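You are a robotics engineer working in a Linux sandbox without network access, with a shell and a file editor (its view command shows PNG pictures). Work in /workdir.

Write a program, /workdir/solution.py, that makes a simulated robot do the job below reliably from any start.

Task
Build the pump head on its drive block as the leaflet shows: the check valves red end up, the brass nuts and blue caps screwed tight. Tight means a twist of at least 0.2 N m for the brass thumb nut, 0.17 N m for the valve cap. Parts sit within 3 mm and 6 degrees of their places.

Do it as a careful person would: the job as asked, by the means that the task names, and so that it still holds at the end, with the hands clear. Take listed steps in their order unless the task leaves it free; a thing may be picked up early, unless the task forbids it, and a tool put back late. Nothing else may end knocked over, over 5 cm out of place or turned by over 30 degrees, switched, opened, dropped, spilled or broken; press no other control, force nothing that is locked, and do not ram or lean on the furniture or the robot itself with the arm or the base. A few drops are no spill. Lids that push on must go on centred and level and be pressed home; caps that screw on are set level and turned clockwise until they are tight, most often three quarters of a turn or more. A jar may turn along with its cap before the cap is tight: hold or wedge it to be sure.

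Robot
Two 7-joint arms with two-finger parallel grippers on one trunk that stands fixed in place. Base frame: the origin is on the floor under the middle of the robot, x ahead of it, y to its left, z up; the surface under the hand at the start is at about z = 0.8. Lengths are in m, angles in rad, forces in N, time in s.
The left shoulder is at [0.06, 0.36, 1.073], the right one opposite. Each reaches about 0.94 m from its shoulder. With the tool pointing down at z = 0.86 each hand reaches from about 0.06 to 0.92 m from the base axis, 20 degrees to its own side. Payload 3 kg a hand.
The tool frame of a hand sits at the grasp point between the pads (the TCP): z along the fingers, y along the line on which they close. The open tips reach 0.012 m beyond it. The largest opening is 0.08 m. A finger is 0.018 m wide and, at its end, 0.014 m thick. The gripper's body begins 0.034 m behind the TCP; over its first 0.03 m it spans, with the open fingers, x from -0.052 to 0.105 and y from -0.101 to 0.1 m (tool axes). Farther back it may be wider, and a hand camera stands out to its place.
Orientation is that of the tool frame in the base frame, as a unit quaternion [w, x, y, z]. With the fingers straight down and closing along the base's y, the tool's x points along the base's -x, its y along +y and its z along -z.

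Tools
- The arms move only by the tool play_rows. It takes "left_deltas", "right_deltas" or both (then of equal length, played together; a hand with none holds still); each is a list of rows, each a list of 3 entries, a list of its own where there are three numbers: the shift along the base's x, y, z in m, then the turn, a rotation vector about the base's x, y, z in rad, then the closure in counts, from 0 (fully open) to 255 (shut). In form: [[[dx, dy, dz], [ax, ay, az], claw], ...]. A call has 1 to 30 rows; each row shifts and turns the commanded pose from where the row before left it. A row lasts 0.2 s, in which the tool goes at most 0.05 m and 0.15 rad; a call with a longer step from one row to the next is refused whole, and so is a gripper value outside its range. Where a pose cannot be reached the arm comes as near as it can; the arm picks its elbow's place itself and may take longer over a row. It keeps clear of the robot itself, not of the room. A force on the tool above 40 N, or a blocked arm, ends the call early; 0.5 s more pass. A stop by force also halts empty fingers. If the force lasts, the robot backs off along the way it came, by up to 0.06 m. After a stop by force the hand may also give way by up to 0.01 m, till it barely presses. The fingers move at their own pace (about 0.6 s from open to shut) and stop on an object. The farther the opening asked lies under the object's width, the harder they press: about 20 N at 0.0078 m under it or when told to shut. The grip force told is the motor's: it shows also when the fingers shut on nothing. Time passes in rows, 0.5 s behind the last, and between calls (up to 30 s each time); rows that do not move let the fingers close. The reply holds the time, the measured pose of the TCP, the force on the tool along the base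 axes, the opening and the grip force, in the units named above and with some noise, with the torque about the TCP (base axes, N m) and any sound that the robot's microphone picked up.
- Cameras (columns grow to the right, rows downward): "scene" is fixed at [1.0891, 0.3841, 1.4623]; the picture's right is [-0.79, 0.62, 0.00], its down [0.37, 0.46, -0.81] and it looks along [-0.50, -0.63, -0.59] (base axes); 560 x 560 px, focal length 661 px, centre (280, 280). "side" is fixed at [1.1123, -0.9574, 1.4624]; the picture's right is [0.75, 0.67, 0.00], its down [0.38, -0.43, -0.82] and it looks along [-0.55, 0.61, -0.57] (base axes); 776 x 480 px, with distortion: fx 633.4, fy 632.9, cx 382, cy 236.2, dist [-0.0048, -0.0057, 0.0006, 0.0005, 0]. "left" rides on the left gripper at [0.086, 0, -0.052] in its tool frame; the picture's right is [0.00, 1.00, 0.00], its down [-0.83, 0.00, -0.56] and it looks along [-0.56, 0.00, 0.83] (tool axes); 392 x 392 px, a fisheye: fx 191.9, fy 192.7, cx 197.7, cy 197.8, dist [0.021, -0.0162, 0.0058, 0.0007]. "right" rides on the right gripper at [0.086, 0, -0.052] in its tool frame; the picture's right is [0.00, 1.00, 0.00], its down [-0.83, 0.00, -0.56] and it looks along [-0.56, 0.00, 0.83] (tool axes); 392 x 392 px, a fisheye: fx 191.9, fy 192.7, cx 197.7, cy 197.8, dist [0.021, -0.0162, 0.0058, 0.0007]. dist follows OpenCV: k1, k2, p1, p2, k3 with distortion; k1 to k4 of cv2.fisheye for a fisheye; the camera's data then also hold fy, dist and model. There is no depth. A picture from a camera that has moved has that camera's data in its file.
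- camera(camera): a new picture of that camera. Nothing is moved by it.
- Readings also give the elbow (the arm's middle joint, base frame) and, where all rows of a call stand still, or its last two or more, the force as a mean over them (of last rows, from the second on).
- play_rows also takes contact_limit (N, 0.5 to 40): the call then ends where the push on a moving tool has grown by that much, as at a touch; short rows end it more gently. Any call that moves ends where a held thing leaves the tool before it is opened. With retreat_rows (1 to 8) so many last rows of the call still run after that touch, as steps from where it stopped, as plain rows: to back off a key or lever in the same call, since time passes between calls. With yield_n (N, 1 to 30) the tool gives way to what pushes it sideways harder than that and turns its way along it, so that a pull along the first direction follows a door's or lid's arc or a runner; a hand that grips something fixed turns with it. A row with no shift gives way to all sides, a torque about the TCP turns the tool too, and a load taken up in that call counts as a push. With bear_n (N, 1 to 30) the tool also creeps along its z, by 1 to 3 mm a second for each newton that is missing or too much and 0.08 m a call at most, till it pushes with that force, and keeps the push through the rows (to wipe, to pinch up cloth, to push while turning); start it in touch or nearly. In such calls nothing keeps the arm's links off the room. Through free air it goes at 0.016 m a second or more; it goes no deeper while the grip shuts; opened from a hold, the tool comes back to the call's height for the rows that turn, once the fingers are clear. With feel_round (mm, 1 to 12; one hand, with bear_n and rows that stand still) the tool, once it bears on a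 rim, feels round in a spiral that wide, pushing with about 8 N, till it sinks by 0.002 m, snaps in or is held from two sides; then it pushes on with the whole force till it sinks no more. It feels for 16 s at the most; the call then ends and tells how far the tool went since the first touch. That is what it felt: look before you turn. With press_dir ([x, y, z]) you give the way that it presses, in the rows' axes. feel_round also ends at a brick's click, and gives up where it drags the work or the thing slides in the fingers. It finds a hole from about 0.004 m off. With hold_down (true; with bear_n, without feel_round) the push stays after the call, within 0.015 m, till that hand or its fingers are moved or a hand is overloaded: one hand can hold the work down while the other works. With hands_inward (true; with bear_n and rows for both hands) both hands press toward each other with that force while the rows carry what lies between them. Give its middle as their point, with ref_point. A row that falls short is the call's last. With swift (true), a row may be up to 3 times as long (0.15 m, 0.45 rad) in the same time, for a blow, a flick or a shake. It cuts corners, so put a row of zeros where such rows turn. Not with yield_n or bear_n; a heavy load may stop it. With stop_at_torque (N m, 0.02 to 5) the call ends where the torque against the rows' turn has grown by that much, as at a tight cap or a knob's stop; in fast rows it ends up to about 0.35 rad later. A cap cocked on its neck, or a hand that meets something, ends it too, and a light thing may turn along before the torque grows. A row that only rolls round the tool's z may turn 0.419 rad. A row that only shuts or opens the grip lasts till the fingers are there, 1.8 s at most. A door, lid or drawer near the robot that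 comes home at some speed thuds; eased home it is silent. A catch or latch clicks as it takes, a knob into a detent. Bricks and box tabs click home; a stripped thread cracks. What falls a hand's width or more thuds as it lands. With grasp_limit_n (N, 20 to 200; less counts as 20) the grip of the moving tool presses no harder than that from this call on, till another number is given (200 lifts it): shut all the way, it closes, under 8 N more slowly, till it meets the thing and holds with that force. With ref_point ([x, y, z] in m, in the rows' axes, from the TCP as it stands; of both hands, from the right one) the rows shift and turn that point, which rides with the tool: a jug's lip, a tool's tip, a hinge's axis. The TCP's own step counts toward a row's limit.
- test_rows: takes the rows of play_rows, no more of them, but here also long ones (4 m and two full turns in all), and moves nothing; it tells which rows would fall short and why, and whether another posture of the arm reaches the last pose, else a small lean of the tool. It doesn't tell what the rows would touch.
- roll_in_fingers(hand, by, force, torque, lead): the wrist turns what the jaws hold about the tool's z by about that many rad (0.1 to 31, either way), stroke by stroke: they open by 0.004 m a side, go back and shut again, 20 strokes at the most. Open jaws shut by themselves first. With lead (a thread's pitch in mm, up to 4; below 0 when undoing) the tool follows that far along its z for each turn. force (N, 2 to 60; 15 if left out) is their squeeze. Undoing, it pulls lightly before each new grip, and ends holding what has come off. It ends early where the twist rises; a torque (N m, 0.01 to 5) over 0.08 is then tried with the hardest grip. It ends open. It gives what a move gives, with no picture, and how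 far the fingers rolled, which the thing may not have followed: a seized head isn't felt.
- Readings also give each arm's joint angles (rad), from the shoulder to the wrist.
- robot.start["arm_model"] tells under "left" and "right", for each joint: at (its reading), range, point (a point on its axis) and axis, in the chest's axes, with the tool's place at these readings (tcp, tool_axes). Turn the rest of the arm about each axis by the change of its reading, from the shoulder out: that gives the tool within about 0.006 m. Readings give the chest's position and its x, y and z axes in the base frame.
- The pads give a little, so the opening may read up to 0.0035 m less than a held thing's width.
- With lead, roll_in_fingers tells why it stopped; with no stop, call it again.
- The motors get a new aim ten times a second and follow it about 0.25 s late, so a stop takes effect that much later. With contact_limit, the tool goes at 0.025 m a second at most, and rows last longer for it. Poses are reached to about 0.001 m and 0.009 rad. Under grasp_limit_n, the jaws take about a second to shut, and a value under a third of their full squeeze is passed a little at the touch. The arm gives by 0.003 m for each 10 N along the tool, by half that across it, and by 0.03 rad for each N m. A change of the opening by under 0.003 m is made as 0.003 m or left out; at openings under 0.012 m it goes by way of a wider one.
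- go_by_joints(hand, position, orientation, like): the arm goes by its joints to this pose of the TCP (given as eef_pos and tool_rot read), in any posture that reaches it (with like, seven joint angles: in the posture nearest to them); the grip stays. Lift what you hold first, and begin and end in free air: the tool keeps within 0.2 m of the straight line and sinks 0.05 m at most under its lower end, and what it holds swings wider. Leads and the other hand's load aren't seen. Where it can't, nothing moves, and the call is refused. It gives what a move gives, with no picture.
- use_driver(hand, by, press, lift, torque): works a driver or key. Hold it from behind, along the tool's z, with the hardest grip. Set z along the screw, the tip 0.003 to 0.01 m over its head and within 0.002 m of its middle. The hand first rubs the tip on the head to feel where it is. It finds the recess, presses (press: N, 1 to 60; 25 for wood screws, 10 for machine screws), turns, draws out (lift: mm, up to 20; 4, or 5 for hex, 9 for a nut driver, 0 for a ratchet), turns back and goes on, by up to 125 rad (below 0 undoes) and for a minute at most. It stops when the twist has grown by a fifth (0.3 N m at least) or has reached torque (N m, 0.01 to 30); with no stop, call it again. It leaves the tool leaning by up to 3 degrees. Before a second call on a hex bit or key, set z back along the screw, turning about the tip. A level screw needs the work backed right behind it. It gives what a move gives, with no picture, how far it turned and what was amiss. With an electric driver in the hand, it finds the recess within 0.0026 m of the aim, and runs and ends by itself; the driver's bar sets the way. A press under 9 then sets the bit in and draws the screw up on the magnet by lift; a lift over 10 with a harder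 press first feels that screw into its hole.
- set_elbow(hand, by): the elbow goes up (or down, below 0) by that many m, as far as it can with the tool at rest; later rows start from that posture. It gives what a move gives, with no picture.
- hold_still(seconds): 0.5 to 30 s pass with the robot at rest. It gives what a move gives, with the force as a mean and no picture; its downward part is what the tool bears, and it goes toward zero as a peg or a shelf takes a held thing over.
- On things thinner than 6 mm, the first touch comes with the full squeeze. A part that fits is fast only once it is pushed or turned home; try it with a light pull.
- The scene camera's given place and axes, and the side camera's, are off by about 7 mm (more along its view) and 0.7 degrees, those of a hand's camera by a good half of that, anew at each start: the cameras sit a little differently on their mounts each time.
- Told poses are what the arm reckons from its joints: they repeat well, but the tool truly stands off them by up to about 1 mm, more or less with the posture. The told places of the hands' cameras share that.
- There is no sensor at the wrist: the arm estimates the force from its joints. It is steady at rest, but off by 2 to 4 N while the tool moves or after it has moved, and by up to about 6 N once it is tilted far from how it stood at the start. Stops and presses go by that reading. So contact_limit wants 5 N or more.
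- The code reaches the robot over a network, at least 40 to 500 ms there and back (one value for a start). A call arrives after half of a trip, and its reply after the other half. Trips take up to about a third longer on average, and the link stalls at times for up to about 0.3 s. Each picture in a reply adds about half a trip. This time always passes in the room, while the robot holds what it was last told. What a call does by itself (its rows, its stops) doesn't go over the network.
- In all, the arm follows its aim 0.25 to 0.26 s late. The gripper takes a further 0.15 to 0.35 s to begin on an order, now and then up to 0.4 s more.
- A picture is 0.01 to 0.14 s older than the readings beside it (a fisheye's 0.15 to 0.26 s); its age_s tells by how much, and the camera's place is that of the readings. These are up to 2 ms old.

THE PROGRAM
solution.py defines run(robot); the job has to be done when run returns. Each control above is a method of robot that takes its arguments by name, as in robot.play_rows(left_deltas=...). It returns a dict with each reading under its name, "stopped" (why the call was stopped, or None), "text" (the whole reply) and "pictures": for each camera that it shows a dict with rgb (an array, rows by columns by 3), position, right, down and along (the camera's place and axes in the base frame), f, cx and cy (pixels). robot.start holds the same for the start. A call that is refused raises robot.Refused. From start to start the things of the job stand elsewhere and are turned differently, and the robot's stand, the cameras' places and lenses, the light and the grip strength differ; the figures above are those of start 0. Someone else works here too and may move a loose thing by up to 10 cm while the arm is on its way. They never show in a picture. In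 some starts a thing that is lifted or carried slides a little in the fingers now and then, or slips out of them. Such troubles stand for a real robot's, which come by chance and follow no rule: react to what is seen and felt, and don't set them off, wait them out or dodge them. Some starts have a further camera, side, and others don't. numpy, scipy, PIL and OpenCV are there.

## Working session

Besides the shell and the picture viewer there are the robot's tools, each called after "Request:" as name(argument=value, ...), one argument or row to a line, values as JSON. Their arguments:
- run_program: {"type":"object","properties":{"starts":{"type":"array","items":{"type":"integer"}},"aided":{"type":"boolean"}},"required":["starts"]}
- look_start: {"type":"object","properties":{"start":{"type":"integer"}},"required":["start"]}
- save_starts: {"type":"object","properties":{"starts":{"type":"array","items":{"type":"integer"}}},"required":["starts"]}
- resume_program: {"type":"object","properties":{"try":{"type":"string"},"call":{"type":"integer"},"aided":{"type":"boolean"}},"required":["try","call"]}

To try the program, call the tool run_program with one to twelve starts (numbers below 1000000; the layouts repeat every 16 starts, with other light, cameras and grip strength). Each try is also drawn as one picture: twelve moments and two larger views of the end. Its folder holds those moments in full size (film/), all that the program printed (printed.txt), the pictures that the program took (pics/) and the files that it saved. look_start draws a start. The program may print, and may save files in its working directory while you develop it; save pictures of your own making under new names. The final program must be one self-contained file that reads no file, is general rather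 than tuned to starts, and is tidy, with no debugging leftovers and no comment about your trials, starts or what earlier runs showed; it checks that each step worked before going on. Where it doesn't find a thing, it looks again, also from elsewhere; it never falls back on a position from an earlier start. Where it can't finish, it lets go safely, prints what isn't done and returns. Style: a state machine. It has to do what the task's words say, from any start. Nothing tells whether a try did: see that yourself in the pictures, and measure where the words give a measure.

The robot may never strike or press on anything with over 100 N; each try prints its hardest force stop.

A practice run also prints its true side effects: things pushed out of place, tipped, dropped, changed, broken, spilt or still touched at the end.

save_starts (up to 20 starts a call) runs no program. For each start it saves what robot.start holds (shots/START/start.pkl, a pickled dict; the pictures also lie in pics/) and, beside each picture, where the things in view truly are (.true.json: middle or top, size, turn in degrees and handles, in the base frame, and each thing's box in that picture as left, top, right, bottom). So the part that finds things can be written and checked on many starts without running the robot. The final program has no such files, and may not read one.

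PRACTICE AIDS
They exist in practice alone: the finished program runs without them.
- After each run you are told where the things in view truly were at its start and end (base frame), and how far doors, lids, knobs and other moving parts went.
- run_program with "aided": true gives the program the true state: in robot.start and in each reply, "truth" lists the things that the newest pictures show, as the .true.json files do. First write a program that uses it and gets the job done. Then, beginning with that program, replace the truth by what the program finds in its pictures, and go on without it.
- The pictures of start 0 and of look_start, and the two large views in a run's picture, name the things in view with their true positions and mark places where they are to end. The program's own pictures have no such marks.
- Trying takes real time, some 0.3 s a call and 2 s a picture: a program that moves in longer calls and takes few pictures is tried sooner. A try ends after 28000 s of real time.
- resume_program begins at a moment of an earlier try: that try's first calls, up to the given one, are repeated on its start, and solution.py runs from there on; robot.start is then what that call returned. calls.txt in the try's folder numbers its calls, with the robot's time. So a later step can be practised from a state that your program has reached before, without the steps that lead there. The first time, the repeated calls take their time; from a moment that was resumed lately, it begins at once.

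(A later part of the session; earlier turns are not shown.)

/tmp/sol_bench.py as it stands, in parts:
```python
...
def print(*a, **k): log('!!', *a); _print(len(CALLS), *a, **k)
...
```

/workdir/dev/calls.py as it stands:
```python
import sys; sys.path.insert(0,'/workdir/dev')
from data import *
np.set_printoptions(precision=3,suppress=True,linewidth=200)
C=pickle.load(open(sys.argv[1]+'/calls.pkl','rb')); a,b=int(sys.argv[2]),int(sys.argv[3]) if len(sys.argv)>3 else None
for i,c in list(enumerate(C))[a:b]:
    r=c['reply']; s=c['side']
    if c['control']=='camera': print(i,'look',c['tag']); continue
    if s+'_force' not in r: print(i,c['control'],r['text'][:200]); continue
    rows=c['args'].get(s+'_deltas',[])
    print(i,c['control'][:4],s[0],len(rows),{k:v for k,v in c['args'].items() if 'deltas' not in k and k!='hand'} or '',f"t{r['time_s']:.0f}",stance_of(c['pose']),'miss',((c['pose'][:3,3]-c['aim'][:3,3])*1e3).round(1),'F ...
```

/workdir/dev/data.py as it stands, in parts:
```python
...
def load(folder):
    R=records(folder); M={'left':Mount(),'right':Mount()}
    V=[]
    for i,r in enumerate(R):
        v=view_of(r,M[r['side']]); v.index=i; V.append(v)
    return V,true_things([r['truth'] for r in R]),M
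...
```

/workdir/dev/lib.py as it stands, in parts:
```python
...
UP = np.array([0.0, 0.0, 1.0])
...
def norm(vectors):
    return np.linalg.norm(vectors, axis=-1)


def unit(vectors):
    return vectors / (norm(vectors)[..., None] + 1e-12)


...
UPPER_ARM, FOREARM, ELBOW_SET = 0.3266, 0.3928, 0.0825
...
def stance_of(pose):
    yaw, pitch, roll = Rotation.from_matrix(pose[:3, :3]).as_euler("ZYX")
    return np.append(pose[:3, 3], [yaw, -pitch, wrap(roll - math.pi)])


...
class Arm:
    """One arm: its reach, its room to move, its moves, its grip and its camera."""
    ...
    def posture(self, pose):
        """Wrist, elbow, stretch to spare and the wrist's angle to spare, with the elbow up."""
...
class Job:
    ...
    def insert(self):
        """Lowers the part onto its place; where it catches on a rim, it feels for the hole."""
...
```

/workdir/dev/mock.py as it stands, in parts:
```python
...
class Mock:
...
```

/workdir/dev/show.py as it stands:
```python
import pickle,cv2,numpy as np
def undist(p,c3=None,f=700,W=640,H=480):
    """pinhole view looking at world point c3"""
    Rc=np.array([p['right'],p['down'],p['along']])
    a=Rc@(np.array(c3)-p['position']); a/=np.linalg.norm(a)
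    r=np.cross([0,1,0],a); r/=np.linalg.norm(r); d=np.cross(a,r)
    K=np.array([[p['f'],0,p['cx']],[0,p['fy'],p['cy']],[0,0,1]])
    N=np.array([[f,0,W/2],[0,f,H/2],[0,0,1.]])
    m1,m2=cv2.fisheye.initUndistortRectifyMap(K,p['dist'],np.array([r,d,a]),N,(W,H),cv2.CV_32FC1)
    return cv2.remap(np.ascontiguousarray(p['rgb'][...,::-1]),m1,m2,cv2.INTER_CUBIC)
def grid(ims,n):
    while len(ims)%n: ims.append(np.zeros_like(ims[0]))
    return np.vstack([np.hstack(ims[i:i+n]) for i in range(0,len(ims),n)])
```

View /workdir/v/a.png

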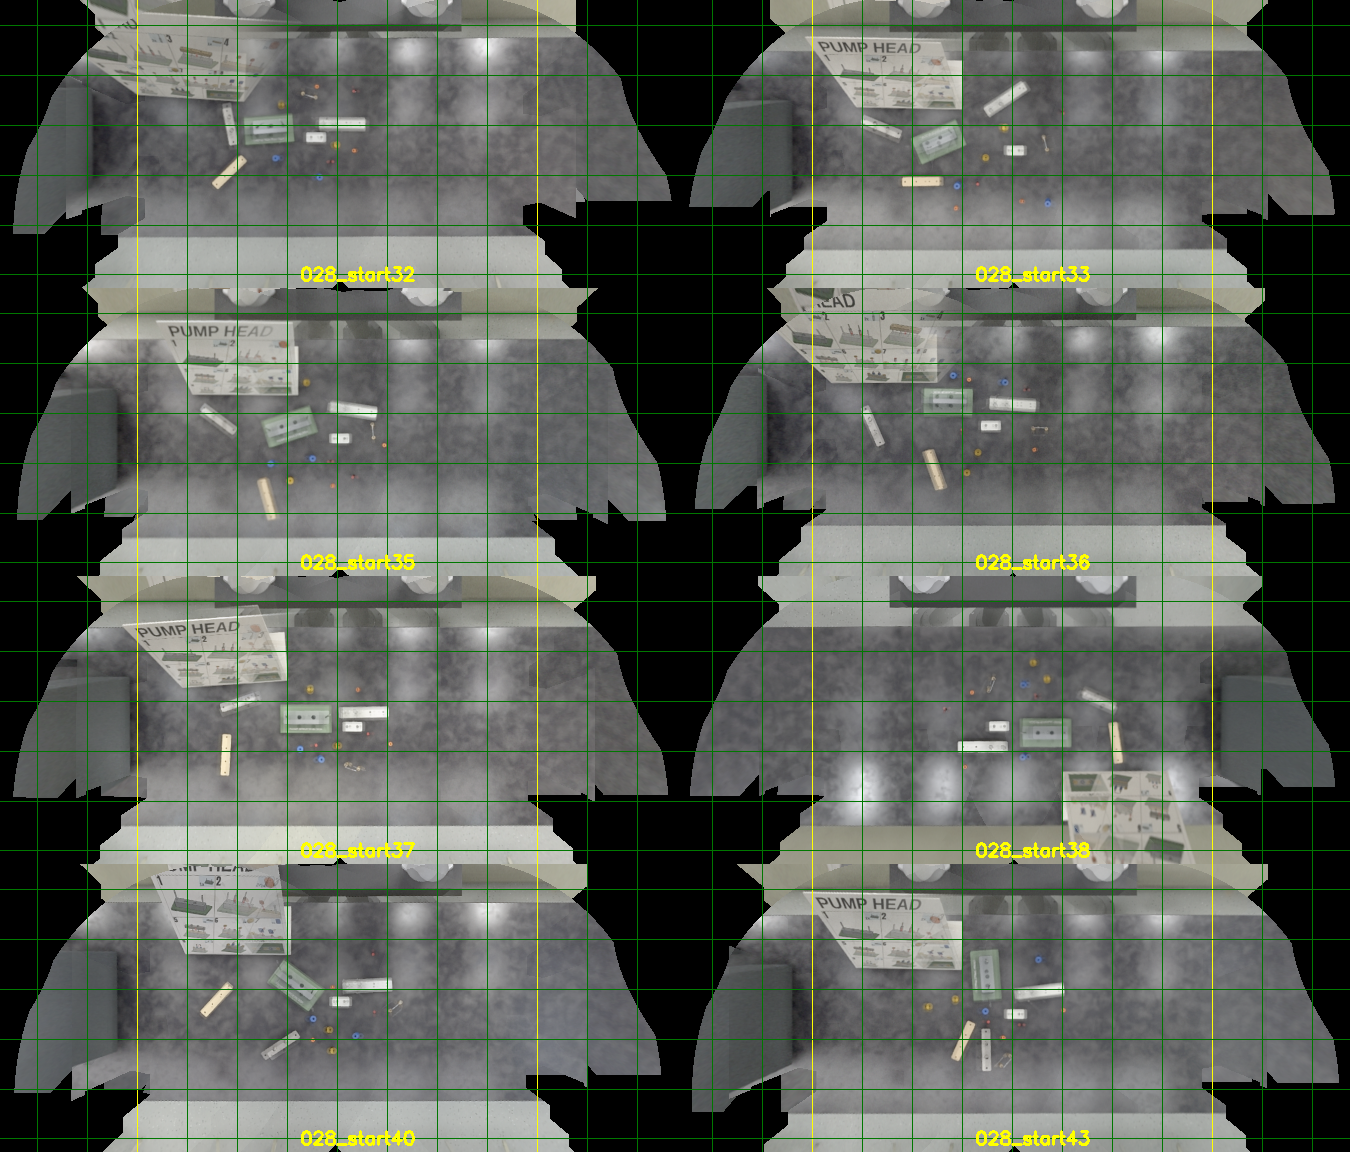

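```bash
cd /workdir && export OMP_NUM_THREADS=1 && ls runs/025_start2 runs/025_start7 | head -30 | tr '\n' ' '; python3 dev/cab.py 025_start2 025_start7 025_start9 028_start42 026_start12 028_start45 028_start46 028_start47; sed -n 195,216p runs/028_start43/log.txt | cut -c1-220; grep -n "slid \|pinch" runs/02[3-8]*/log.txt | grep -v "in the fingers" | cut -c1-220
```

```text
runs/025_start2: calls.pkl calls.txt film film.png log.txt pics printed.txt rec0.pkl rec1.pkl rec2.pkl solution.py  runs/025_start7: calls.pkl calls.txt film film.png log.txt pics printed.txt rec0.pkl rec1.pkl rec2.pkl solution.py  469     slide 0.65 [-0.5 -0.   0.3] [0. 0. 0.]
 471 DROPPING piston seal@[ 0.7822 -0.0483  0.9309]/5.5 [ 0.7711 -0.045   0.941  -0.2397  0.8853  0.    ]
 471 !! carry: the piston seal has left the fingers
 471 RECOVER t1002 piston seal@[ 0.7817 -0.048   0.931 ]/5.5 
 472 SEARCH t1004 piston seal@[ 0.7817 -0.048   0.931 ]/5.5 
 483   measure valve holder [ 0.9 -0.3  0.7] merit 0.85 [#179 #180 #181 #182] <true [ 0.2 -0.1 -1.2] z0.8 yaw90 tilt0>
 483   measure pump head [ 0.  -0.2  0.6] merit 0.71 [#179 #180 #181 #182] <true [ 0.7 -0.1 -0.6] z0.8 yaw-179 tilt0>
 483   measure link capillary [ 0.6  0.4 -0.3] merit 0.74 [#179 #180 #181 #182] <true [ 0.5 -0.5 -0. ] z0.8 yaw-42 tilt0>
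 483   measure check valve [-0.1 -0.3 -0.1] merit 0.67 [#179 #180 #181 #182] <true [0.2 0.1 0.1] z0.8 yaw-147 tilt0>
 483   measure check valve [ 0.7  0.1 -0.1] merit 0.70 [#179 #180 #181 #182] <true [ 0.1 -0.6  0.1] z0.8 yaw110 tilt0>
 483   stock wash plate [0.21[ 0.649 -0.155] 0.17[0.624 0.09 ] 0.17[ 0.646 -0.155] 0.17[ 0.646 -0.155] 0.16[ 0.626 -0.135] 0.12[ 0.547 -0.15 ]] <true [ 111.   -26.7 -130.4] z0.8 yaw103 tilt180>
 483   stock valve cap [0.49[ 0.689 -0.113] 0.40[ 0.689 -0.113] 0.29[ 0.696 -0.107] 0.26[ 0.696 -0.107] 0.16[ 0.632 -0.096] 0.15[ 0.612 -0.092]] <true [ 111.   -26.7 -130.4] z0.8 yaw103 tilt180>
 483   stock piston seal [0.72[ 0.89  -0.074] 0.47[ 0.891 -0.073] 0.47[ 0.891 -0.073] 0.10[0.62  0.075] 0.10[ 0.807 -0.099] 0.10[ 0.807 -0.099]] <true [ 111.   -26.7 -130.4] z0.8 yaw103 tilt180>
 483 EXAMINE t1018 piston seal@[ 0.8899 -0.0736  0.8   ]/0.0 
 492   stock wash plate [0.12[ 0.926 -0.104] 0.00[ 0.836 -0.135]] <true [ 0.1 -0.4 -0.4] z0.8 yaw103 tilt180>
 492   stock piston seal [0.81[ 0.89  -0.074] 0.48[ 0.892 -0.074] 0.48[ 0.892 -0.074] 0.13[ 0.858 -0.097] 0.13[ 0.858 -0.097] 0.11[ 0.772 -0.101]] <true [ 0.1 -0.4 -0.4] z0.8 yaw103 tilt180>
 492 PLAN t1050 piston seal@[ 0.89   -0.0737  0.8   ]/0.0 
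 492 MOVE_LEAFLET t1050 piston seal@[ 0.89   -0.0737  0.8   ]/0.0 
 499   views [#187 #188 #189] <true [ 0.  -0.3 -0.4] z0.8 yaw103 tilt180>
 499   leaflet [0.76[ 0.437 -0.544] 0.21[ 0.277 -0.388] 0.18[ 0.311 -0.503] 0.16[ 0.188 -0.468] 0.16[ 0.265 -0.571]] <true [ 0.  -0.3 -0.4] z0.8 yaw103 tilt180>
 503   pinch [ 0.4793 -0.3442  0.9167  0.57   -0.9502 -1.0349] 0.0030 [-3.5000 -0.7000 -2.9000] <true [ 0.  -0.3 -0.4] z0.8 yaw103 tilt180>
 504   slid stopped in row 18 (right hand): the force on the tool changed by as much as was asked; the commanded pose now lies on the row's line, as far along as the tool got 0.0030 [-2.7000 1.5000 -2.7000] <true [ 0.  -
runs/024_start15/log.txt:278: 564   pinch [ 0.4503 -0.2782  0.9167  0.6524 -0.9504 -1.0361] 0.0030 [0.2000 3.0000 -1.1000] <true [ 0.8 -0.6  0.1] z0.8 yaw27 tilt0>
runs/024_start15/log.txt:279: 565   slid None 0.0030 [0.6000 2.9000 1.1000] <true [ 0.8 -0.6  0.1] z0.8 yaw27 tilt0>
runs/025_start2/log.txt:63: 165   pinch [ 0.4537 -0.2797  0.9167  0.619  -0.9502 -1.0349] 0.0031 [2.2000 -1.8000 -0.3000] <true [ 0.5 -0.5  0. ] z0.8 yaw89 tilt0>
runs/025_start2/log.txt:64: 166   slid None 0.0031 [3.2000 -1.3000 -0.7000] <true [ 0.5 -0.5  0. ] z0.8 yaw89 tilt0>
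runs/025_start2/log.txt:457:1006   pinch [ 0.4001 -0.6792  0.9167  0.6201 -0.9502 -1.0349] 0.0031 [1.3000 -3.5000 0.2000] 
runs/025_start2/log.txt:458:1007   slid None 0.0031 [0.2000 -4.5000 -0.6000] 
runs/025_start7/log.txt:283: 593   pinch [ 0.4714 -0.3211  0.9167  0.6198 -0.9502 -1.0349] 0.0031 [-0.6000 -4.3000 3.7000] <true [-0.3  0.7  0. ] z0.8 yaw130 tilt0>
runs/025_start7/log.txt:284: 594   slid stopped in row 13 (right hand): the force on the tool changed by as much as was asked; the commanded pose now lies on the row's line, as far along as the tool got 0.0031 [0.9000 -1
runs/025_start7/log.txt:436: 913   pinch [ 0.4178 -0.5689  0.9167  0.6241 -0.9502 -1.0349] 0.0031 [1.8000 -3.6000 4.6000] 
runs/025_start7/log.txt:437: 914   slid None 0.0031 [0.6000 -4.7000 5.1000] 
runs/026_start1/log.txt:129: 264   pinch [ 0.469  -0.2092  0.9167  0.6077 -0.9502 -1.0349] 0.0030 [0.5000 -2.3000 -2.5000] <true [-0.2 -0.3 -0.4] z0.8 yaw151 tilt0>
runs/026_start1/log.txt:130: 265   slid None 0.0030 [-0.8000 -2.6000 -3.0000] <true [-0.2 -0.3 -0.4] z0.8 yaw151 tilt0>
runs/026_start1/log.txt:493:1142   pinch [ 0.414  -0.6078  0.9167  0.625  -0.9502 -1.0349] 0.0030 [0.2000 -2.7000 -2.3000] 
runs/026_start1/log.txt:494:1143   slid None 0.0030 [0.2000 -3.6000 0.4000] 
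runs/027_start26/log.txt:70: 173   pinch [ 0.4151 -0.2191  0.8907 -2.7964  1.0281  1.3175] 0.0029 [-2.5000 -1.5000 1.0000] <true [0.2 0.4 0.1] z0.798 yaw-150 tilt90>
runs/027_start26/log.txt:71: 174   slid None 0.0029 [-1.4000 -0.6000 1.0000] <true [0.2 0.4 0.1] z0.798 yaw-150 tilt90>
runs/027_start26/log.txt:225: 398   pinch [ 0.3746 -0.6198  0.8907 -2.849   1.0281  1.3175] 0.0029 [-1.3000 -1.6000 3.4000] 
runs/027_start26/log.txt:226: 399   slid None 0.0029 [-2.5000 -1.5000 2.3000] 
runs/028_start35/log.txt:103: 286   pinch [ 0.4604 -0.1673  0.9167  0.6284 -0.9502 -1.0349] 0.0030 [-0.1000 0.1000 0.5000] <true [-0.2 -0.6  0. ] z0.8 yaw15 tilt0>
runs/028_start35/log.txt:104: 287   slid None 0.0030 [0.9000 0.3000 -0.7000] <true [-0.2 -0.6  0. ] z0.8 yaw15 tilt0>
runs/028_start35/log.txt:686:1530   pinch [ 0.4107 -0.5676  0.9167 -2.5148  0.9502  1.0349] 0.0030 [0.6000 -0.5000 -0.4000] 
runs/028_start35/log.txt:687:1531   slid None 0.0030 [0.6000 -1.4000 -1.1000] 
runs/028_start37/log.txt:146: 380   pinch [ 0.4507 -0.2125  0.9167  0.7003 -0.9502 -1.0349] 0.0031 [-0.9000 2.4000 -0.8000] 
runs/028_start37/log.txt:147: 381   slid None 0.0031 [-1.3000 1.9000 -1.0000] 
runs/028_start43/log.txt:215: 503   pinch [ 0.4793 -0.3442  0.9167  0.57   -0.9502 -1.0349] 0.0030 [-3.5000 -0.7000 -2.9000] <true [ 0.  -0.3 -0.4] z0.8 yaw103 tilt180>
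runs/028_start43/log.txt:216: 504   slid stopped in row 18 (right hand): the force on the tool changed by as much as was asked; the commanded pose now lies on the row's line, as far along as the tool got 0.0030 [-2.7000 
runs/028_start43/log.txt:882:1796   pinch [ 0.4182 -0.6767  0.9167  0.6312 -0.9502 -1.0349] 0.0030 [-4.9000 -0.2000 -1.1000] 
runs/028_start43/log.txt:883:1797   slid None 0.0030 [-2.8000 -3.9000 -0.9000] 
runs/028_start46/log.txt:326: 783   pinch [ 0.4602 -0.2032  0.8907 -2.5103  0.9502  1.0349] 0.0030 [-2.1000 1.0000 2.9000] <true [0.2 0.5 0.1] z0.8 yaw-8 tilt90>
runs/028_start46/log.txt:327: 784   slid None 0.0030 [-0.7000 1.2000 0.9000] <true [0.2 0.5 0.1] z0.8 yaw-8 tilt90>
runs/028_start46/log.txt:496:1168   pinch [ 0.4088 -0.6022  0.8907 -2.5168  0.9502  1.0349] 0.0030 [-2.5000 1.6000 3.3000] 
runs/028_start46/log.txt:497:1169   slid None 0.0030 [-0.9000 -1.1000 4.6000] 
```

View /workdir/v/a.png

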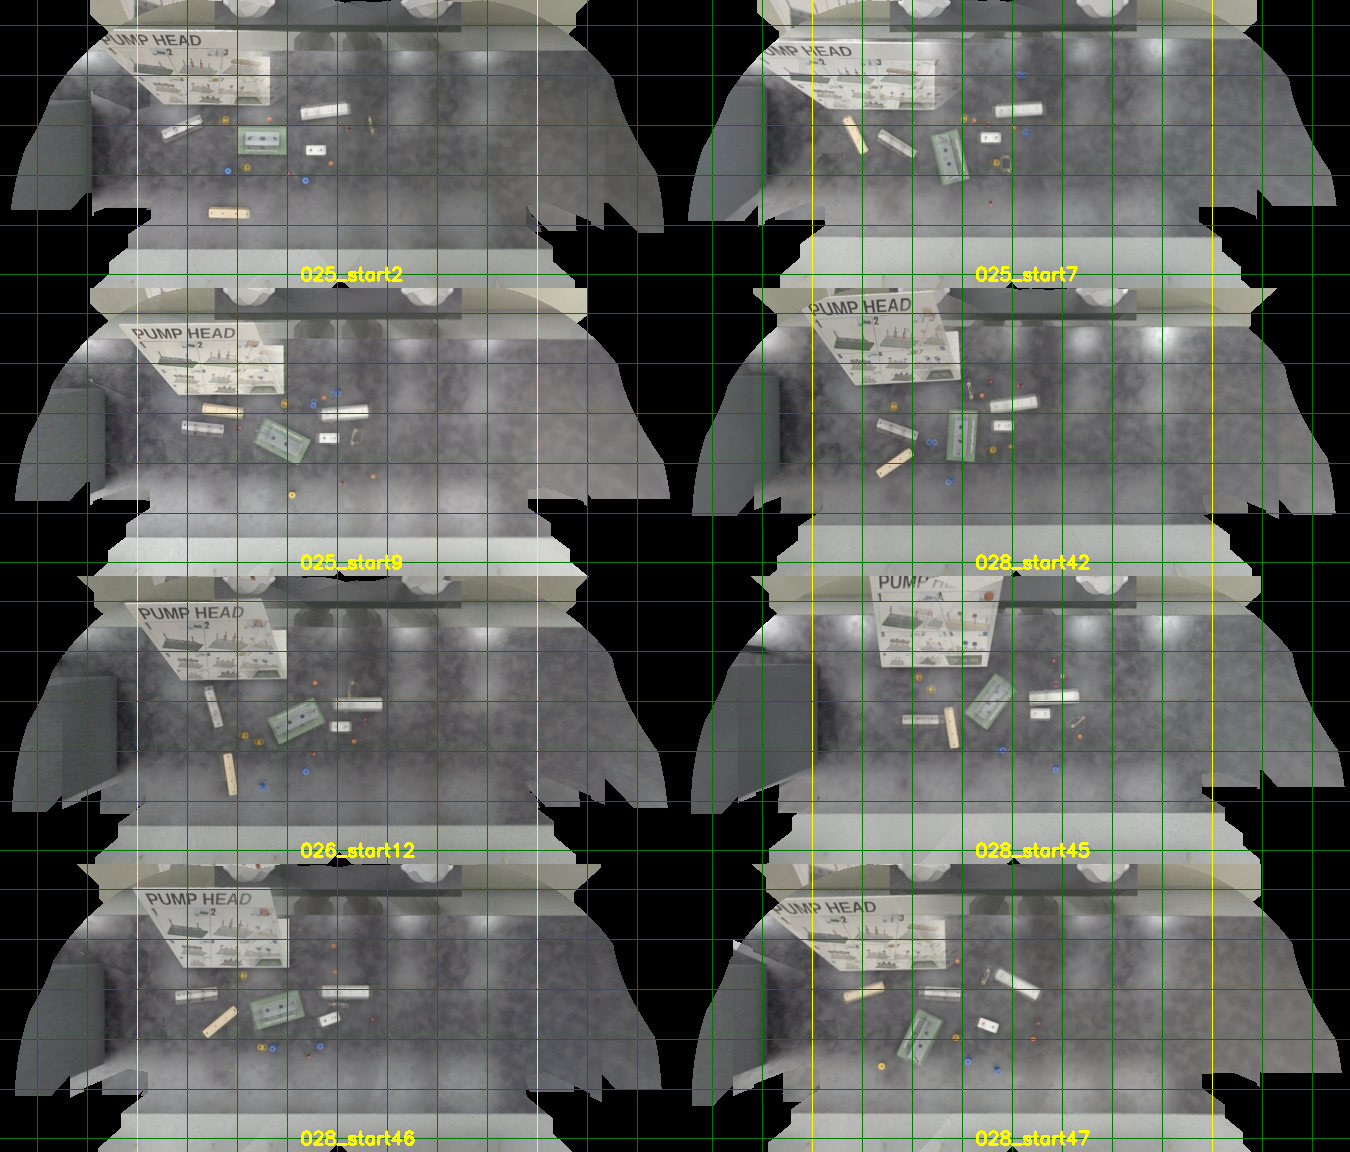

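```bash
cd /workdir && export OMP_NUM_THREADS=1 && grep -v "measure\|stock\|slide\|hold" runs/028_start36/log.txt | sed -n '12,32p' | cut -c1-330; python3 dev/calls.py runs/028_start36 155 171 q | cut -c1-260; echo; grep -v "measure\|stock\|slide\|hold" runs/028_start32/log.txt | sed -n '12,52p' | cut -c1-330;  python3 dev/calls.py runs/028_start32 149 160 q | cut -c1-260; python3 dev/calls.py runs/028_start32 216 224 q | cut -c1-260
```

```text
 100 DROPPING piston@[ 0.5571 -0.1611  0.8877]/86.6 [ 0.5578 -0.1614  0.9251 -1.8917 -0.      0.    ]
 100 !! carry: the piston has left the fingers
 100 RECOVER t240 piston@[ 0.5571 -0.1611  0.8877]/86.6 
 101 SEARCH t242 piston@[ 0.5571 -0.1611  0.8877]/86.6 
 112 EXAMINE t258 piston@[ 0.5766 -0.1525  0.8068]/148.8 
 121 PLAN t292 piston@[ 0.5786 -0.1538  0.8068]/151.1 
 121 APPROACH t292 piston@[ 0.5786 -0.1538  0.8068]/151.1 left [ 0.593 -0.128  0.814  1.066  0.     0.   ] spot (array([ 0.513, -0.099,  0.807]), 1.57, array([ 0.48, -0.1 ,  0.81, -3.12, -0.  ,  0.  ]))
 129 PICK t322 piston@[ 0.5771 -0.1535  0.8068]/150.5 
 135   between sup 0.57 #53 <true [0.6 0.8 0.2] z0.8 yaw151 tilt90>
 138 SET_DOWN t335 piston@[ 0.5768 -0.1537  0.8317]/150.7 left [ 0.592 -0.127  0.814  1.055 -0.     0.   ] spot (array([ 0.513, -0.099,  0.807]), 1.57, array([ 0.48, -0.1 ,  0.81, -3.12, -0.  ,  0.  ]))
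 142 PLAN t349 piston@[ 0.513  -0.0994  0.8068]/-88.9 
 142 APPROACH t349 piston@[ 0.513  -0.0994  0.8068]/-88.9 right [ 0.481 -0.1    0.816  3.161 -0.35   0.   ] spot (array([ 0.76, -0.04,  0.8 ]), 0.0, array([ 0.76, -0.05,  0.83,  1.07,  1.18, -0.  ]))
 150 PICK t369 piston@[ 0.5139 -0.1044  0.8068]/-89.1 
 157   between sup 0.52 #58 <true [-0.9  1.   0.2] z0.797 yaw-89 tilt90>
 160 SET_DOWN t384 piston@[ 0.5137 -0.1045  0.8316]/-89.0 right [ 0.482 -0.105  0.816 -3.126 -0.35   0.   ] spot (array([ 0.76, -0.04,  0.8 ]), 0.0, array([ 0.76, -0.05,  0.83,  1.07,  1.18, -0.  ]))
 161 RECOVER t390 piston@[ 0.7378 -0.0489  0.8599]/159.9 
 161 SET_DOWN t390 piston@[ 0.7378 -0.0489  0.8599]/159.9 right [ 0.482 -0.105  0.816 -3.126 -0.35   0.   ] spot (array([ 0.76, -0.04,  0.8 ]), 0.0, array([ 0.75, -0.05,  0.83,  0.96,  1.19,  0.  ]))
 162 RECOVER t393 piston@[ 0.755  -0.0428  0.8741]/146.4 
 162 SET_DOWN t393 piston@[ 0.755  -0.0428  0.8741]/146.4 right [ 0.482 -0.105  0.816 -3.126 -0.35   0.   ] spot (array([ 0.74, -0.04,  0.8 ]), 0.0, array([ 0.74, -0.05,  0.83,  1.25,  1.19, -0.  ]))
 163 RECOVER t396 piston@[ 0.7412 -0.0401  0.8649]/160.8 
 163 !! recover: there is no room to put the piston down
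155 play r 2  t380 [ 0.482 -0.105  0.816 -3.123 -0.352  0.001] miss [ 0.1 -0.1 -0.3] F [-0.8, 0.5, -1.0] w 0.031 q [-0.26  0.45  0.7   2.41 -1.52  0.39  1.76] 
156 look pick
157 play r 1  t382 [ 0.482 -0.105  0.816 -3.123 -0.352  0.001] miss [ 0.3 -0.  -0.2] F [-0.7, 0.4, -1.0] w 0.0126 q [-0.26  0.45  0.7   2.41 -1.52  0.39  1.76] 
158 play r 4  t384 [ 0.482 -0.105  0.841 -3.123 -0.352  0.001] miss [ 0.1 -0.1 24.5] F [-0.4, 0.8, -2.6] w 0.0126 q [-0.3   0.36  0.74  2.45 -1.38  0.37  1.66] 
159 look pick
160 play r 28  t390 [ 0.736 -0.053  0.893  1.22   1.074  0.001] miss [254.9  51.9  51.8] F [-3.4, 0.7, -0.5] w 0.0126 q [-0.59  1.23  1.14  1.82  0.13  0.11  1.64] stopped in row 23 (right hand): the arm was blocked; the commanded pose is now the measure
161 play r 11  t393 [ 0.751 -0.049  0.907  0.991  1.175 -0.007] miss [14.3  3.8 13.6] F [-2.5, 1.4, -0.6] w 0.0126 q [-0.58  1.33  1.22  1.85  0.17 -0.2   1.63] stopped in row 7 (right hand): the arm was blocked (upper arm on something outside); the c
162 play r 8  t396 [ 0.738 -0.048  0.897  1.27   1.194 -0.038] miss [-12.6   1.4  -9.3] F [-1.3, 2.2, 1.1] w 0.0126 q [-0.64  1.35  1.22  1.81  0.18  0.11  1.48] stopped in row 4 (right hand): the arm was blocked (upper arm on something outside); the c
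163 play r 17 {'contact_limit': 7} t398 [ 0.74  -0.05   0.89   1.289  1.19  -0.06 ] miss [ 1.5 -2.  -6.8] F [-2.1, 0.0, 0.4] w 0.0126 q [-0.64  1.37  1.22  1.81  0.14  0.11  1.48] stopped in row 5 (right hand): the arm was blocked (upper arm on something outsi
164 play r 29 {'contact_limit': 7} t400 [ 0.741 -0.051  0.889  1.295  1.189 -0.065] miss [ 1.2 -0.9 -1.4] F [-2.3, 0.5, -0.5] w 0.0126 q [-0.63  1.35  1.21  1.8   0.23  0.11  1.41] stopped in row 4 (right hand): the arm was blocked (upper arm on something outs
165 play r 29 {'contact_limit': 7} t404 [ 0.742 -0.052  0.877  1.305  1.185 -0.078] miss [  0.7  -0.8 -12.1] F [-2.4, 0.6, 0.0] w 0.0126 q [-0.61  1.35  1.19  1.78  0.34  0.12  1.3 ] stopped in row 10 (right hand): the arm was blocked (upper arm on something o
166 play r 23 {'contact_limit': 7} t408 [ 0.743 -0.051  0.865  1.317  1.184 -0.092] miss [  1.    0.4 -11.9] F [-1.5, 0.8, 0.1] w 0.0126 q [-0.58  1.34  1.18  1.75  0.46  0.13  1.19] stopped in row 11 (right hand): the arm was blocked (upper arm on something o
167 play r 1  t410 [ 0.743 -0.051  0.865  1.317  1.184 -0.092] miss [ 0.1  0.  -0.1] F [-1.5, 0.8, 0.6] w 0.0216 q [-0.58  1.34  1.18  1.75  0.46  0.13  1.19] 
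168 play r 6  t412 [ 0.742 -0.051  0.925  1.32   1.183 -0.095] miss [-0.1 -0.1 60.1] F [-2.1, 0.7, 0.6] w 0.0216 q [-0.61  1.2   1.2   1.8   0.5   0.15  1.27] 
169 play r 20  t417 [ 0.461 -0.549  1.18   3.142  0.002  0.   ] miss [-281.9 -498.1  255.3] F [0.7, 0.6, -0.4] w 0.0216 q [-2.28  0.8   2.19  2.13 -0.62  1.55  0.1 ] 
170 set_ r 0 {'by': 0.06967763130134452} t419 [ 0.461 -0.549  1.18  -3.142 -0.    -0.002] miss [1.  1.1 0.4] F [1.2, 1.0, 0.0] w 0.0216 q [-2.84  0.47  2.53  2.17 -0.26  1.37 -0.21] 

  97 DROPPING piston@[ 0.6047 -0.1581  0.9119]/89.6 [ 0.6052 -0.1586  0.9489 -1.8408 -0.      0.    ]
  97 !! carry: the piston has left the fingers
  97 RECOVER t203 piston@[ 0.6048 -0.158   0.9119]/89.6 
  98 SEARCH t205 piston@[ 0.6048 -0.158   0.9119]/89.6 
 109 EXAMINE t218 piston@[ 0.6112 -0.1192  0.8068]/35.0 
 118 PLAN t253 piston@[ 0.611  -0.1197  0.8068]/34.9 
 118 APPROACH t253 piston@[ 0.611  -0.1197  0.8068]/34.9 right [ 0.629 -0.146  0.815 -0.962  0.2    0.   ] spot (array([ 0.71 , -0.146,  0.807]), 1.57, array([ 0.74, -0.16,  0.82, -0.44,  0.2 ,  0.  ]))
 124 PICK t270 piston@[ 0.6108 -0.1186  0.8068]/34.6 
 130   between sup 0.62 #53 <true [ 1.5 -1.2  0.2] z0.8 yaw-146 tilt90>
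 133 SET_DOWN t281 piston@[ 0.6102 -0.1184  0.8315]/34.7 right [ 0.629 -0.145  0.815 -0.967  0.2    0.   ] spot (array([ 0.71 , -0.146,  0.807]), 1.57, array([ 0.74, -0.16,  0.82, -0.44,  0.2 ,  0.  ]))
 137 PLAN t292 piston@[ 0.7101 -0.146   0.8068]/64.9 
 137 APPROACH t292 piston@[ 0.7101 -0.146   0.8068]/64.9 right [ 0.739 -0.16   0.816 -0.439 -0.35   0.   ] spot (array([0.44, 0.2 , 0.8 ]), 0.0, array([ 0.43,  0.2 ,  0.83, -0.44,  1.18,  0.  ]))
 144 PICK t302 piston@[ 0.7105 -0.1487  0.8068]/64.4 
 152   between sup 0.41 #58 <true [ 0.8 -0.   0.2] z0.798 yaw-116 tilt90>
 155 SET_DOWN t314 piston@[ 0.7109 -0.1483  0.8319]/64.4 right [ 0.74  -0.163  0.816 -0.446 -0.35   0.   ] spot (array([0.44, 0.2 , 0.8 ]), 0.0, array([ 0.43,  0.2 ,  0.83, -0.44,  1.18,  0.  ]))
 155 !! set_down: the right arm has no clear way
 155 RECOVER t314 piston@[ 0.7109 -0.1483  0.8319]/64.4 
 155 SET_DOWN t314 piston@[ 0.7109 -0.1483  0.8319]/64.4 right [ 0.74  -0.163  0.816 -0.446 -0.35   0.   ] spot (array([0.44, 0.26, 0.8 ]), 0.0, array([ 0.43,  0.26,  0.83, -0.45,  1.19,  0.  ]))
 155 !! set_down: the right arm has no clear way
 155 RECOVER t314 piston@[ 0.7109 -0.1483  0.8319]/64.4 
 155 SET_DOWN t314 piston@[ 0.7109 -0.1483  0.8319]/64.4 right [ 0.74  -0.163  0.816 -0.446 -0.35   0.   ] spot (array([0.5 , 0.22, 0.8 ]), 0.0, array([ 0.49,  0.22,  0.83, -0.45,  1.19,  0.  ]))
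 159 PLAN t334 piston@[0.5  0.22 0.8 ]/64.5 
 159 APPROACH t334 piston@[0.5  0.22 0.8 ]/64.5 right [ 0.5    0.22   0.837 -1.493  0.     0.   ] spot None
 166 !! VERDICT piston ok 147s tries 5 <true [-0.2 -0.9 -0. ] z0.8 yaw174 tilt0>
 166 PLAN t346 piston@[ 0.5951 -0.0136  0.806 ]/89.5 
 166 APPROACH t346 piston@[ 0.5951 -0.0136  0.806 ]/89.5 right [ 0.595 -0.014  0.843  4.443  0.     0.   ] spot None
 172 PICK t354 piston@[ 0.595  -0.0134  0.806 ]/89.5 
 180   between sup 0.60 #66 <true [-0.  -0.6 -0. ] z0.806 yaw89 tilt0>
 184 DROPPING piston@[ 0.6086 -0.1742  0.8763]/89.5 [ 0.6091 -0.1739  0.9138 -1.8407 -0.      0.    ]
 184 !! carry: the piston has left the fingers
 184 RECOVER t374 piston@[ 0.6086 -0.1743  0.8762]/89.5 
 185 SEARCH t376 piston@[ 0.6086 -0.1743  0.8762]/89.5 
 196 EXAMINE t389 piston@[ 0.6036 -0.1492  0.8068]/-176.5 
 206 PLAN t422 piston@[ 0.6047 -0.1495  0.8068]/-175.6 
 206 APPROACH t422 piston@[ 0.6047 -0.1495  0.8068]/-175.6 right [ 0.6   -0.094  0.814  1.648  0.     0.   ] spot (array([ 0.72, -0.6 ,  0.8 ]), 0.0, array([ 0.72, -0.6 ,  0.86,  0.86,  1.41, -0.  ]))
 212 PICK t438 piston@[ 0.6035 -0.1503  0.8068]/-177.0 
 218   between sup 0.29 #80 <true [1.2 0.4 0.2] z0.799 yaw5 tilt90>
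 221 SET_DOWN t449 piston@[ 0.6034 -0.1499  0.8313]/-176.9 right [ 0.601 -0.094  0.814  1.623 -0.     0.   ] spot (array([ 0.72, -0.6 ,  0.8 ]), 0.0, array([ 0.72, -0.6 ,  0.86,  0.86,  1.41, -0.  ]))
 221 !! set_down: the right arm has no clear way
 221 RECOVER t449 piston@[ 0.6034 -0.1499  0.8313]/-176.9 
 221 !! recover: there is no room to put the piston down
149 play r 2  t310 [ 0.739 -0.164  0.816 -0.447 -0.35  -0.001] miss [-0.9 -1.1 -0.5] F [-0.5, 0.5, 1.0] w 0.0307 q [-0.12  1.08  0.56  1.14 -0.28  1.29 -2.34] 
150 play r 2  t312 [ 0.74  -0.162  0.816 -0.447 -0.35  -0.001] miss [0.8 1.1 0.3] F [-0.4, -0.1, -0.3] w 0.0307 q [-0.11  1.09  0.56  1.14 -0.28  1.29 -2.34] 
151 look pick
152 play r 1  t313 [ 0.74  -0.162  0.816 -0.446 -0.349  0.001] miss [0.1 0.5 0.2] F [0.1, -0.1, 0.0] w 0.0127 q [-0.11  1.09  0.56  1.14 -0.28  1.29 -2.34] 
153 play r 4  t314 [ 0.74  -0.162  0.842 -0.446 -0.349  0.001] miss [ 0.3  0.4 25.3] F [0.1, -0.1, -1.2] w 0.0127 q [-0.12  1.04  0.56  1.15 -0.27  1.32 -2.33] 
154 look pick
155 play r 29  t328 [ 0.491  0.223  0.854 -0.447  1.19   0.005] miss [-248.5  385.5   12.5] F [-1.4, 5.2, -1.1] w 0.0127 q [ 1.06  0.98  0.18  1.34 -1.38  1.43 -0.84] 
156 play r 11 {'contact_limit': 6} t331 [ 0.492  0.223  0.834 -0.447  1.19   0.005] miss [  0.9  -0.3 -20.6] F [-0.5, 5.7, -0.6] w 0.0127 q [ 1.06  1.02  0.17  1.31 -1.38  1.42 -0.82] 
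157 play r 1  t332 [ 0.492  0.224  0.834 -0.447  1.19   0.005] miss [ 0.9 -0.2 -0.4] F [-0.4, 5.7, -0.1] w 0.0298 q [ 1.06  1.02  0.17  1.31 -1.38  1.42 -0.82] 
158 play r 6  t334 [ 0.492  0.223  0.884 -0.447  1.19   0.005] miss [ 0.5 -0.4 49.8] F [-0.4, 5.6, -2.2] w 0.0298 q [ 1.06  0.92  0.18  1.37 -1.36  1.44 -0.86] 
159 play r 1  t335 [ 0.492  0.223  0.884 -0.447  1.19   0.005] miss [ 0.5 -0.4 -0.3] F [-0.4, 5.6, -2.2] w 0.08 q [ 1.06  0.92  0.18  1.37 -1.36  1.44 -0.86] 
216 play r 2  t446 [ 0.601 -0.095  0.814  1.625 -0.003  0.003] miss [-0.6 -0.5  0.3] F [-0.2, 0.8, 1.0] w 0.0223 q [ 0.66  0.57 -0.2   2.    0.2   0.59  1.84] 
217 look pick
218 play r 1  t447 [ 0.601 -0.095  0.814  1.625 -0.003  0.003] miss [ 0.1 -0.2  0.4] F [-0.3, 0.7, 1.0] w 0.004 q [ 0.66  0.57 -0.2   2.    0.2   0.59  1.84] 
219 play r 4  t449 [ 0.6   -0.094  0.839  1.625 -0.003  0.003] miss [-0.2  0.2 24.7] F [-0.2, 1.5, 0.4] w 0.004 q [ 0.67  0.52 -0.22  2.01  0.18  0.64  1.85] 
220 look pick
221 play r 6 {'contact_limit': 7} t481 [ 0.6   -0.094  0.815  1.625 -0.003  0.003] miss [  0.    0.4 -23.2] F [-0.8, 1.0, -0.1] w 0.004 q [ 0.66  0.56 -0.21  2.    0.2   0.59  1.84] 
222 play r 1  t482 [ 0.6   -0.094  0.816  1.625 -0.003  0.003] miss [0.  0.3 0.5] F [-0.8, 0.9, 0.4] w 0.013 q [ 0.66  0.56 -0.21  2.01  0.2   0.59  1.84] 
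223 play r 7  t484 [ 0.601 -0.094  0.875  1.625 -0.003  0.003] miss [ 0.2 -0.1 60.4] F [-0.8, 1.3, -1.5] w 0.013 q [ 0.69  0.44 -0.24  2.02  0.16  0.7   1.87] 
```

```bash
cd /workdir && export OMP_NUM_THREADS=1 && cat > dev/k3.py <<'EOF'
import sys; sys.path.insert(0,'/workdir/dev')
from data import *
from mock import Mock
m=Mock(0); arms={s:Arm(m,s,dict(m.start)) for s in('left','right')}
print(m.start['arm_model']['right']['range'])
rows=[]
for f in sorted(glob.glob('/workdir/runs/02[678]_start*/calls.pkl')):
    C=pickle.load(open(f,'rb'))
    for i,c in enumerate(C):
        s=c['side']; r=c['reply']
        if c['control']!='play_rows' or s+'_elbow' not in r: continue
        w,e,st,ang=arms[s].posture(c['pose']); q=r[s+'_joint angles']; E=np.array(r[s+'_elbow'])
        fore=unit(e+ELBOW_SET*UP-w); bend=math.acos(np.clip(-fore@c['pose'][:3,2],-1,1))
        rows.append((e[2]-E[2],norm(e-E),bend,q[5],q[4],stance_of(c['pose'])[4],f[14:25],i,c['tag'],s,len(c['args'][s+'_deltas']),C[i+1]['control'] if i+1<len(C) else ''))
A=np.array([r[:6] for r in rows]); print(len(A),'sag pct',np.percentile(A[:,0],[50,90,99,99.9]),'dist',np.percentile(A[:,1],[50,90,99,99.9]))
for lo,hi in ((0,.3),(.3,.5),(.5,.7),(.7,1),(1,1.5),(1.5,3)):
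    k=(A[:,2]>lo)&(A[:,2]<=hi); print(lo,hi,k.sum(),np.percentile(A[k,0],[50,90,99,100]).round(3),np.percentile(A[k,1],[50,90,99,100]).round(3))
seen=set()
for r in sorted(rows,key=lambda r:-r[0]):
    if (r[6],r[7]//15) in seen: continue
    seen.add((r[6],r[7]//15)); print(np.round(r[:6],2),*r[6:])
    if len(seen)>45: break
EOF
python3 dev/k3.py
```

```text
[[-2.86234, 2.86234], [-1.72788, 1.72788], [-2.86234, 2.86234], [0.10472, 3.03687], [-2.86234, 2.86234], [-0.57596, 3.12414], [-3.64774, 2.07694]]
16555 sag pct [0.0018 0.0175 0.0576 0.1262] dist [0.0259 0.0853 0.1657 0.264 ]
0 0.3 169 [0.006 0.023 0.051 0.058] [0.049 0.109 0.161 0.165]
0.3 0.5 716 [0.003 0.025 0.088 0.134] [0.037 0.114 0.223 0.287]
0.5 0.7 1669 [0.003 0.02  0.096 0.21 ] [0.036 0.102 0.243 0.35 ]
0.7 1 8017 [0.001 0.014 0.047 0.2  ] [0.021 0.077 0.14  0.314]
1 1.5 5299 [0.003 0.021 0.058 0.187] [0.029 0.084 0.175 0.363]
1.5 3 685 [0.002 0.015 0.041 0.127] [0.018 0.067 0.129 0.268]
[ 0.21  0.35  0.66 -0.46 -0.55  1.01] 028_start40 1393 set_down left 25 set_elbow
[0.2  0.31 0.93 1.78 1.58 0.31] 028_start43 442 search right 11 set_elbow
[0.19 0.36 1.34 1.92 0.97 0.  ] 028_start37 1139 return_leaflet left 15 set_elbow
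[0.15 0.26 0.86 0.11 0.14 1.19] 028_start36 163 finish right 17 play_rows
[ 0.15  0.32  1.33  1.79  0.88 -0.01] 028_start46 495 sweep left 20 set_elbow
[ 0.14  0.27  0.91  1.35 -1.11  0.  ] 028_start33 694 approach right 15 play_rows
[ 0.14  0.3   0.63  0.84  1.01 -0.25] 028_start40 307 examine left 15 set_elbow
[0.13 0.24 0.86 0.12 0.34 1.18] 028_start36 165 finish right 29 play_rows
[ 0.13  0.27  1.83  1.38 -0.12  1.03] 027_start26 169 move_leaflet right 26 set_elbow
[0.13 0.26 0.93 1.52 1.33 0.3 ] 028_start37 1307 sweep left 8 set_elbow
[ 0.12  0.25  1.03  1.28 -0.9  -0.22] 028_start45 276 examine left 30 play_rows
[ 0.12  0.25  0.68 -0.52  0.75  1.01] 028_start40 1395 set_down left 11 play_rows
[0.12 0.27 0.76 1.34 1.27 0.3 ] 028_start38 894 sweep left 3 set_elbow
[0.11 0.26 0.8  1.37 1.27 0.31] 028_start37 384 move_leaflet right 30 play_rows
[ 0.11  0.24  1.04  1.26 -0.85 -0.23] 028_start43 227 examine left 30 play_rows
[0.11 0.28 1.34 1.68 0.76 0.01] 028_start43 739 sweep left 20 set_elbow
[0.11 0.18 1.06 1.63 1.63 0.3 ] 028_start46 492 sweep left 10 set_elbow
[0.11 0.17 1.05 1.61 1.6  0.3 ] 028_start40 297 sweep left 3 set_elbow
[ 0.1   0.24  0.52  0.91 -1.21  0.3 ] 028_start43 764 sweep right 17 set_elbow
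[ 0.1   0.21  0.35 -0.52 -0.39  1.01] 028_start43 1332 set_down right 30 play_rows
[ 0.1   0.27  1.34  1.65 -0.74 -0.  ] 028_start40 426 approach left 3 set_elbow
[0.1  0.25 0.65 1.18 1.27 0.3 ] 028_start37 1502 sweep right 3 set_elbow
[0.1  0.25 0.65 1.18 1.27 0.3 ] 028_start37 1055 sweep left 3 set_elbow
[0.1  0.25 0.64 1.17 1.26 0.3 ] 028_start37 833 sweep left 17 set_elbow
[ 0.1   0.23  0.55  0.9  -1.17  0.3 ] 028_start37 1826 sweep right 30 play_rows
[ 0.1   0.22  0.57  0.89 -1.13  0.3 ] 028_start43 1730 sweep left 30 play_rows
[0.1  0.26 1.35 1.64 0.72 0.  ] 027_start16 185 sweep left 20 set_elbow
[0.1  0.25 0.65 1.17 1.26 0.3 ] 028_start46 471 sweep left 3 set_elbow
[0.09 0.22 0.9  1.38 1.23 0.3 ] 028_start37 1241 sweep right 8 set_elbow
[ 0.09  0.25  0.33  0.73 -1.3   0.3 ] 028_start43 851 search right 17 set_elbow
[0.09 0.24 0.66 1.17 1.25 0.3 ] 028_start43 353 sweep left 3 set_elbow
[ 0.09  0.22  0.58  0.89 -1.11  0.3 ] 028_start43 992 sweep right 30 play_rows
[ 0.09  0.22  0.56  0.91 -1.16  0.3 ] 028_start37 1281 sweep right 30 play_rows
[0.09 0.24 0.65 1.16 1.25 0.3 ] 028_start43 1615 sweep left 3 set_elbow
[0.09 0.25 1.03 1.5  1.02 0.3 ] 028_start43 1800 return_leaflet right 30 play_rows
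[ 0.09  0.19  1.05  1.37  1.04 -0.  ] 028_start43 1341 approach right 30 play_rows
[0.09 0.2  0.53 0.19 0.5  0.88] 028_start43 469 pick right 11 set_elbow
[0.09 0.24 0.68 1.19 1.25 0.32] 028_start43 1512 sweep right 17 set_elbow
[ 0.09  0.18  1.22  1.4  -0.84 -0.25] 028_start43 1010 examine right 10 set_elbow
[ 0.09  0.22  0.55  0.87 -1.13  0.3 ] 028_start37 1801 sweep left 30 play_rows
[0.09 0.22 1.01 1.45 1.13 0.3 ] 028_start43 926 sweep right 8 set_elbow
[ 0.09  0.25  1.34  1.6  -0.69 -0.  ] 028_start40 211 approach left 18 set_elbow
[0.09 0.21 0.92 1.37 1.19 0.3 ] 028_start37 1789 sweep right 8 set_elbow
[ 0.08  0.24  1.33  1.59  0.68 -0.  ] 028_start37 935 return_leaflet left 24 set_elbow
[ 0.08  0.24  1.34  1.59  0.67 -0.  ] 028_start43 1475 sweep left 24 play_rows
[ 0.08  0.23  0.42  0.83 -1.23  0.3 ] 028_start37 1474 sweep left 9 set_elbow
```

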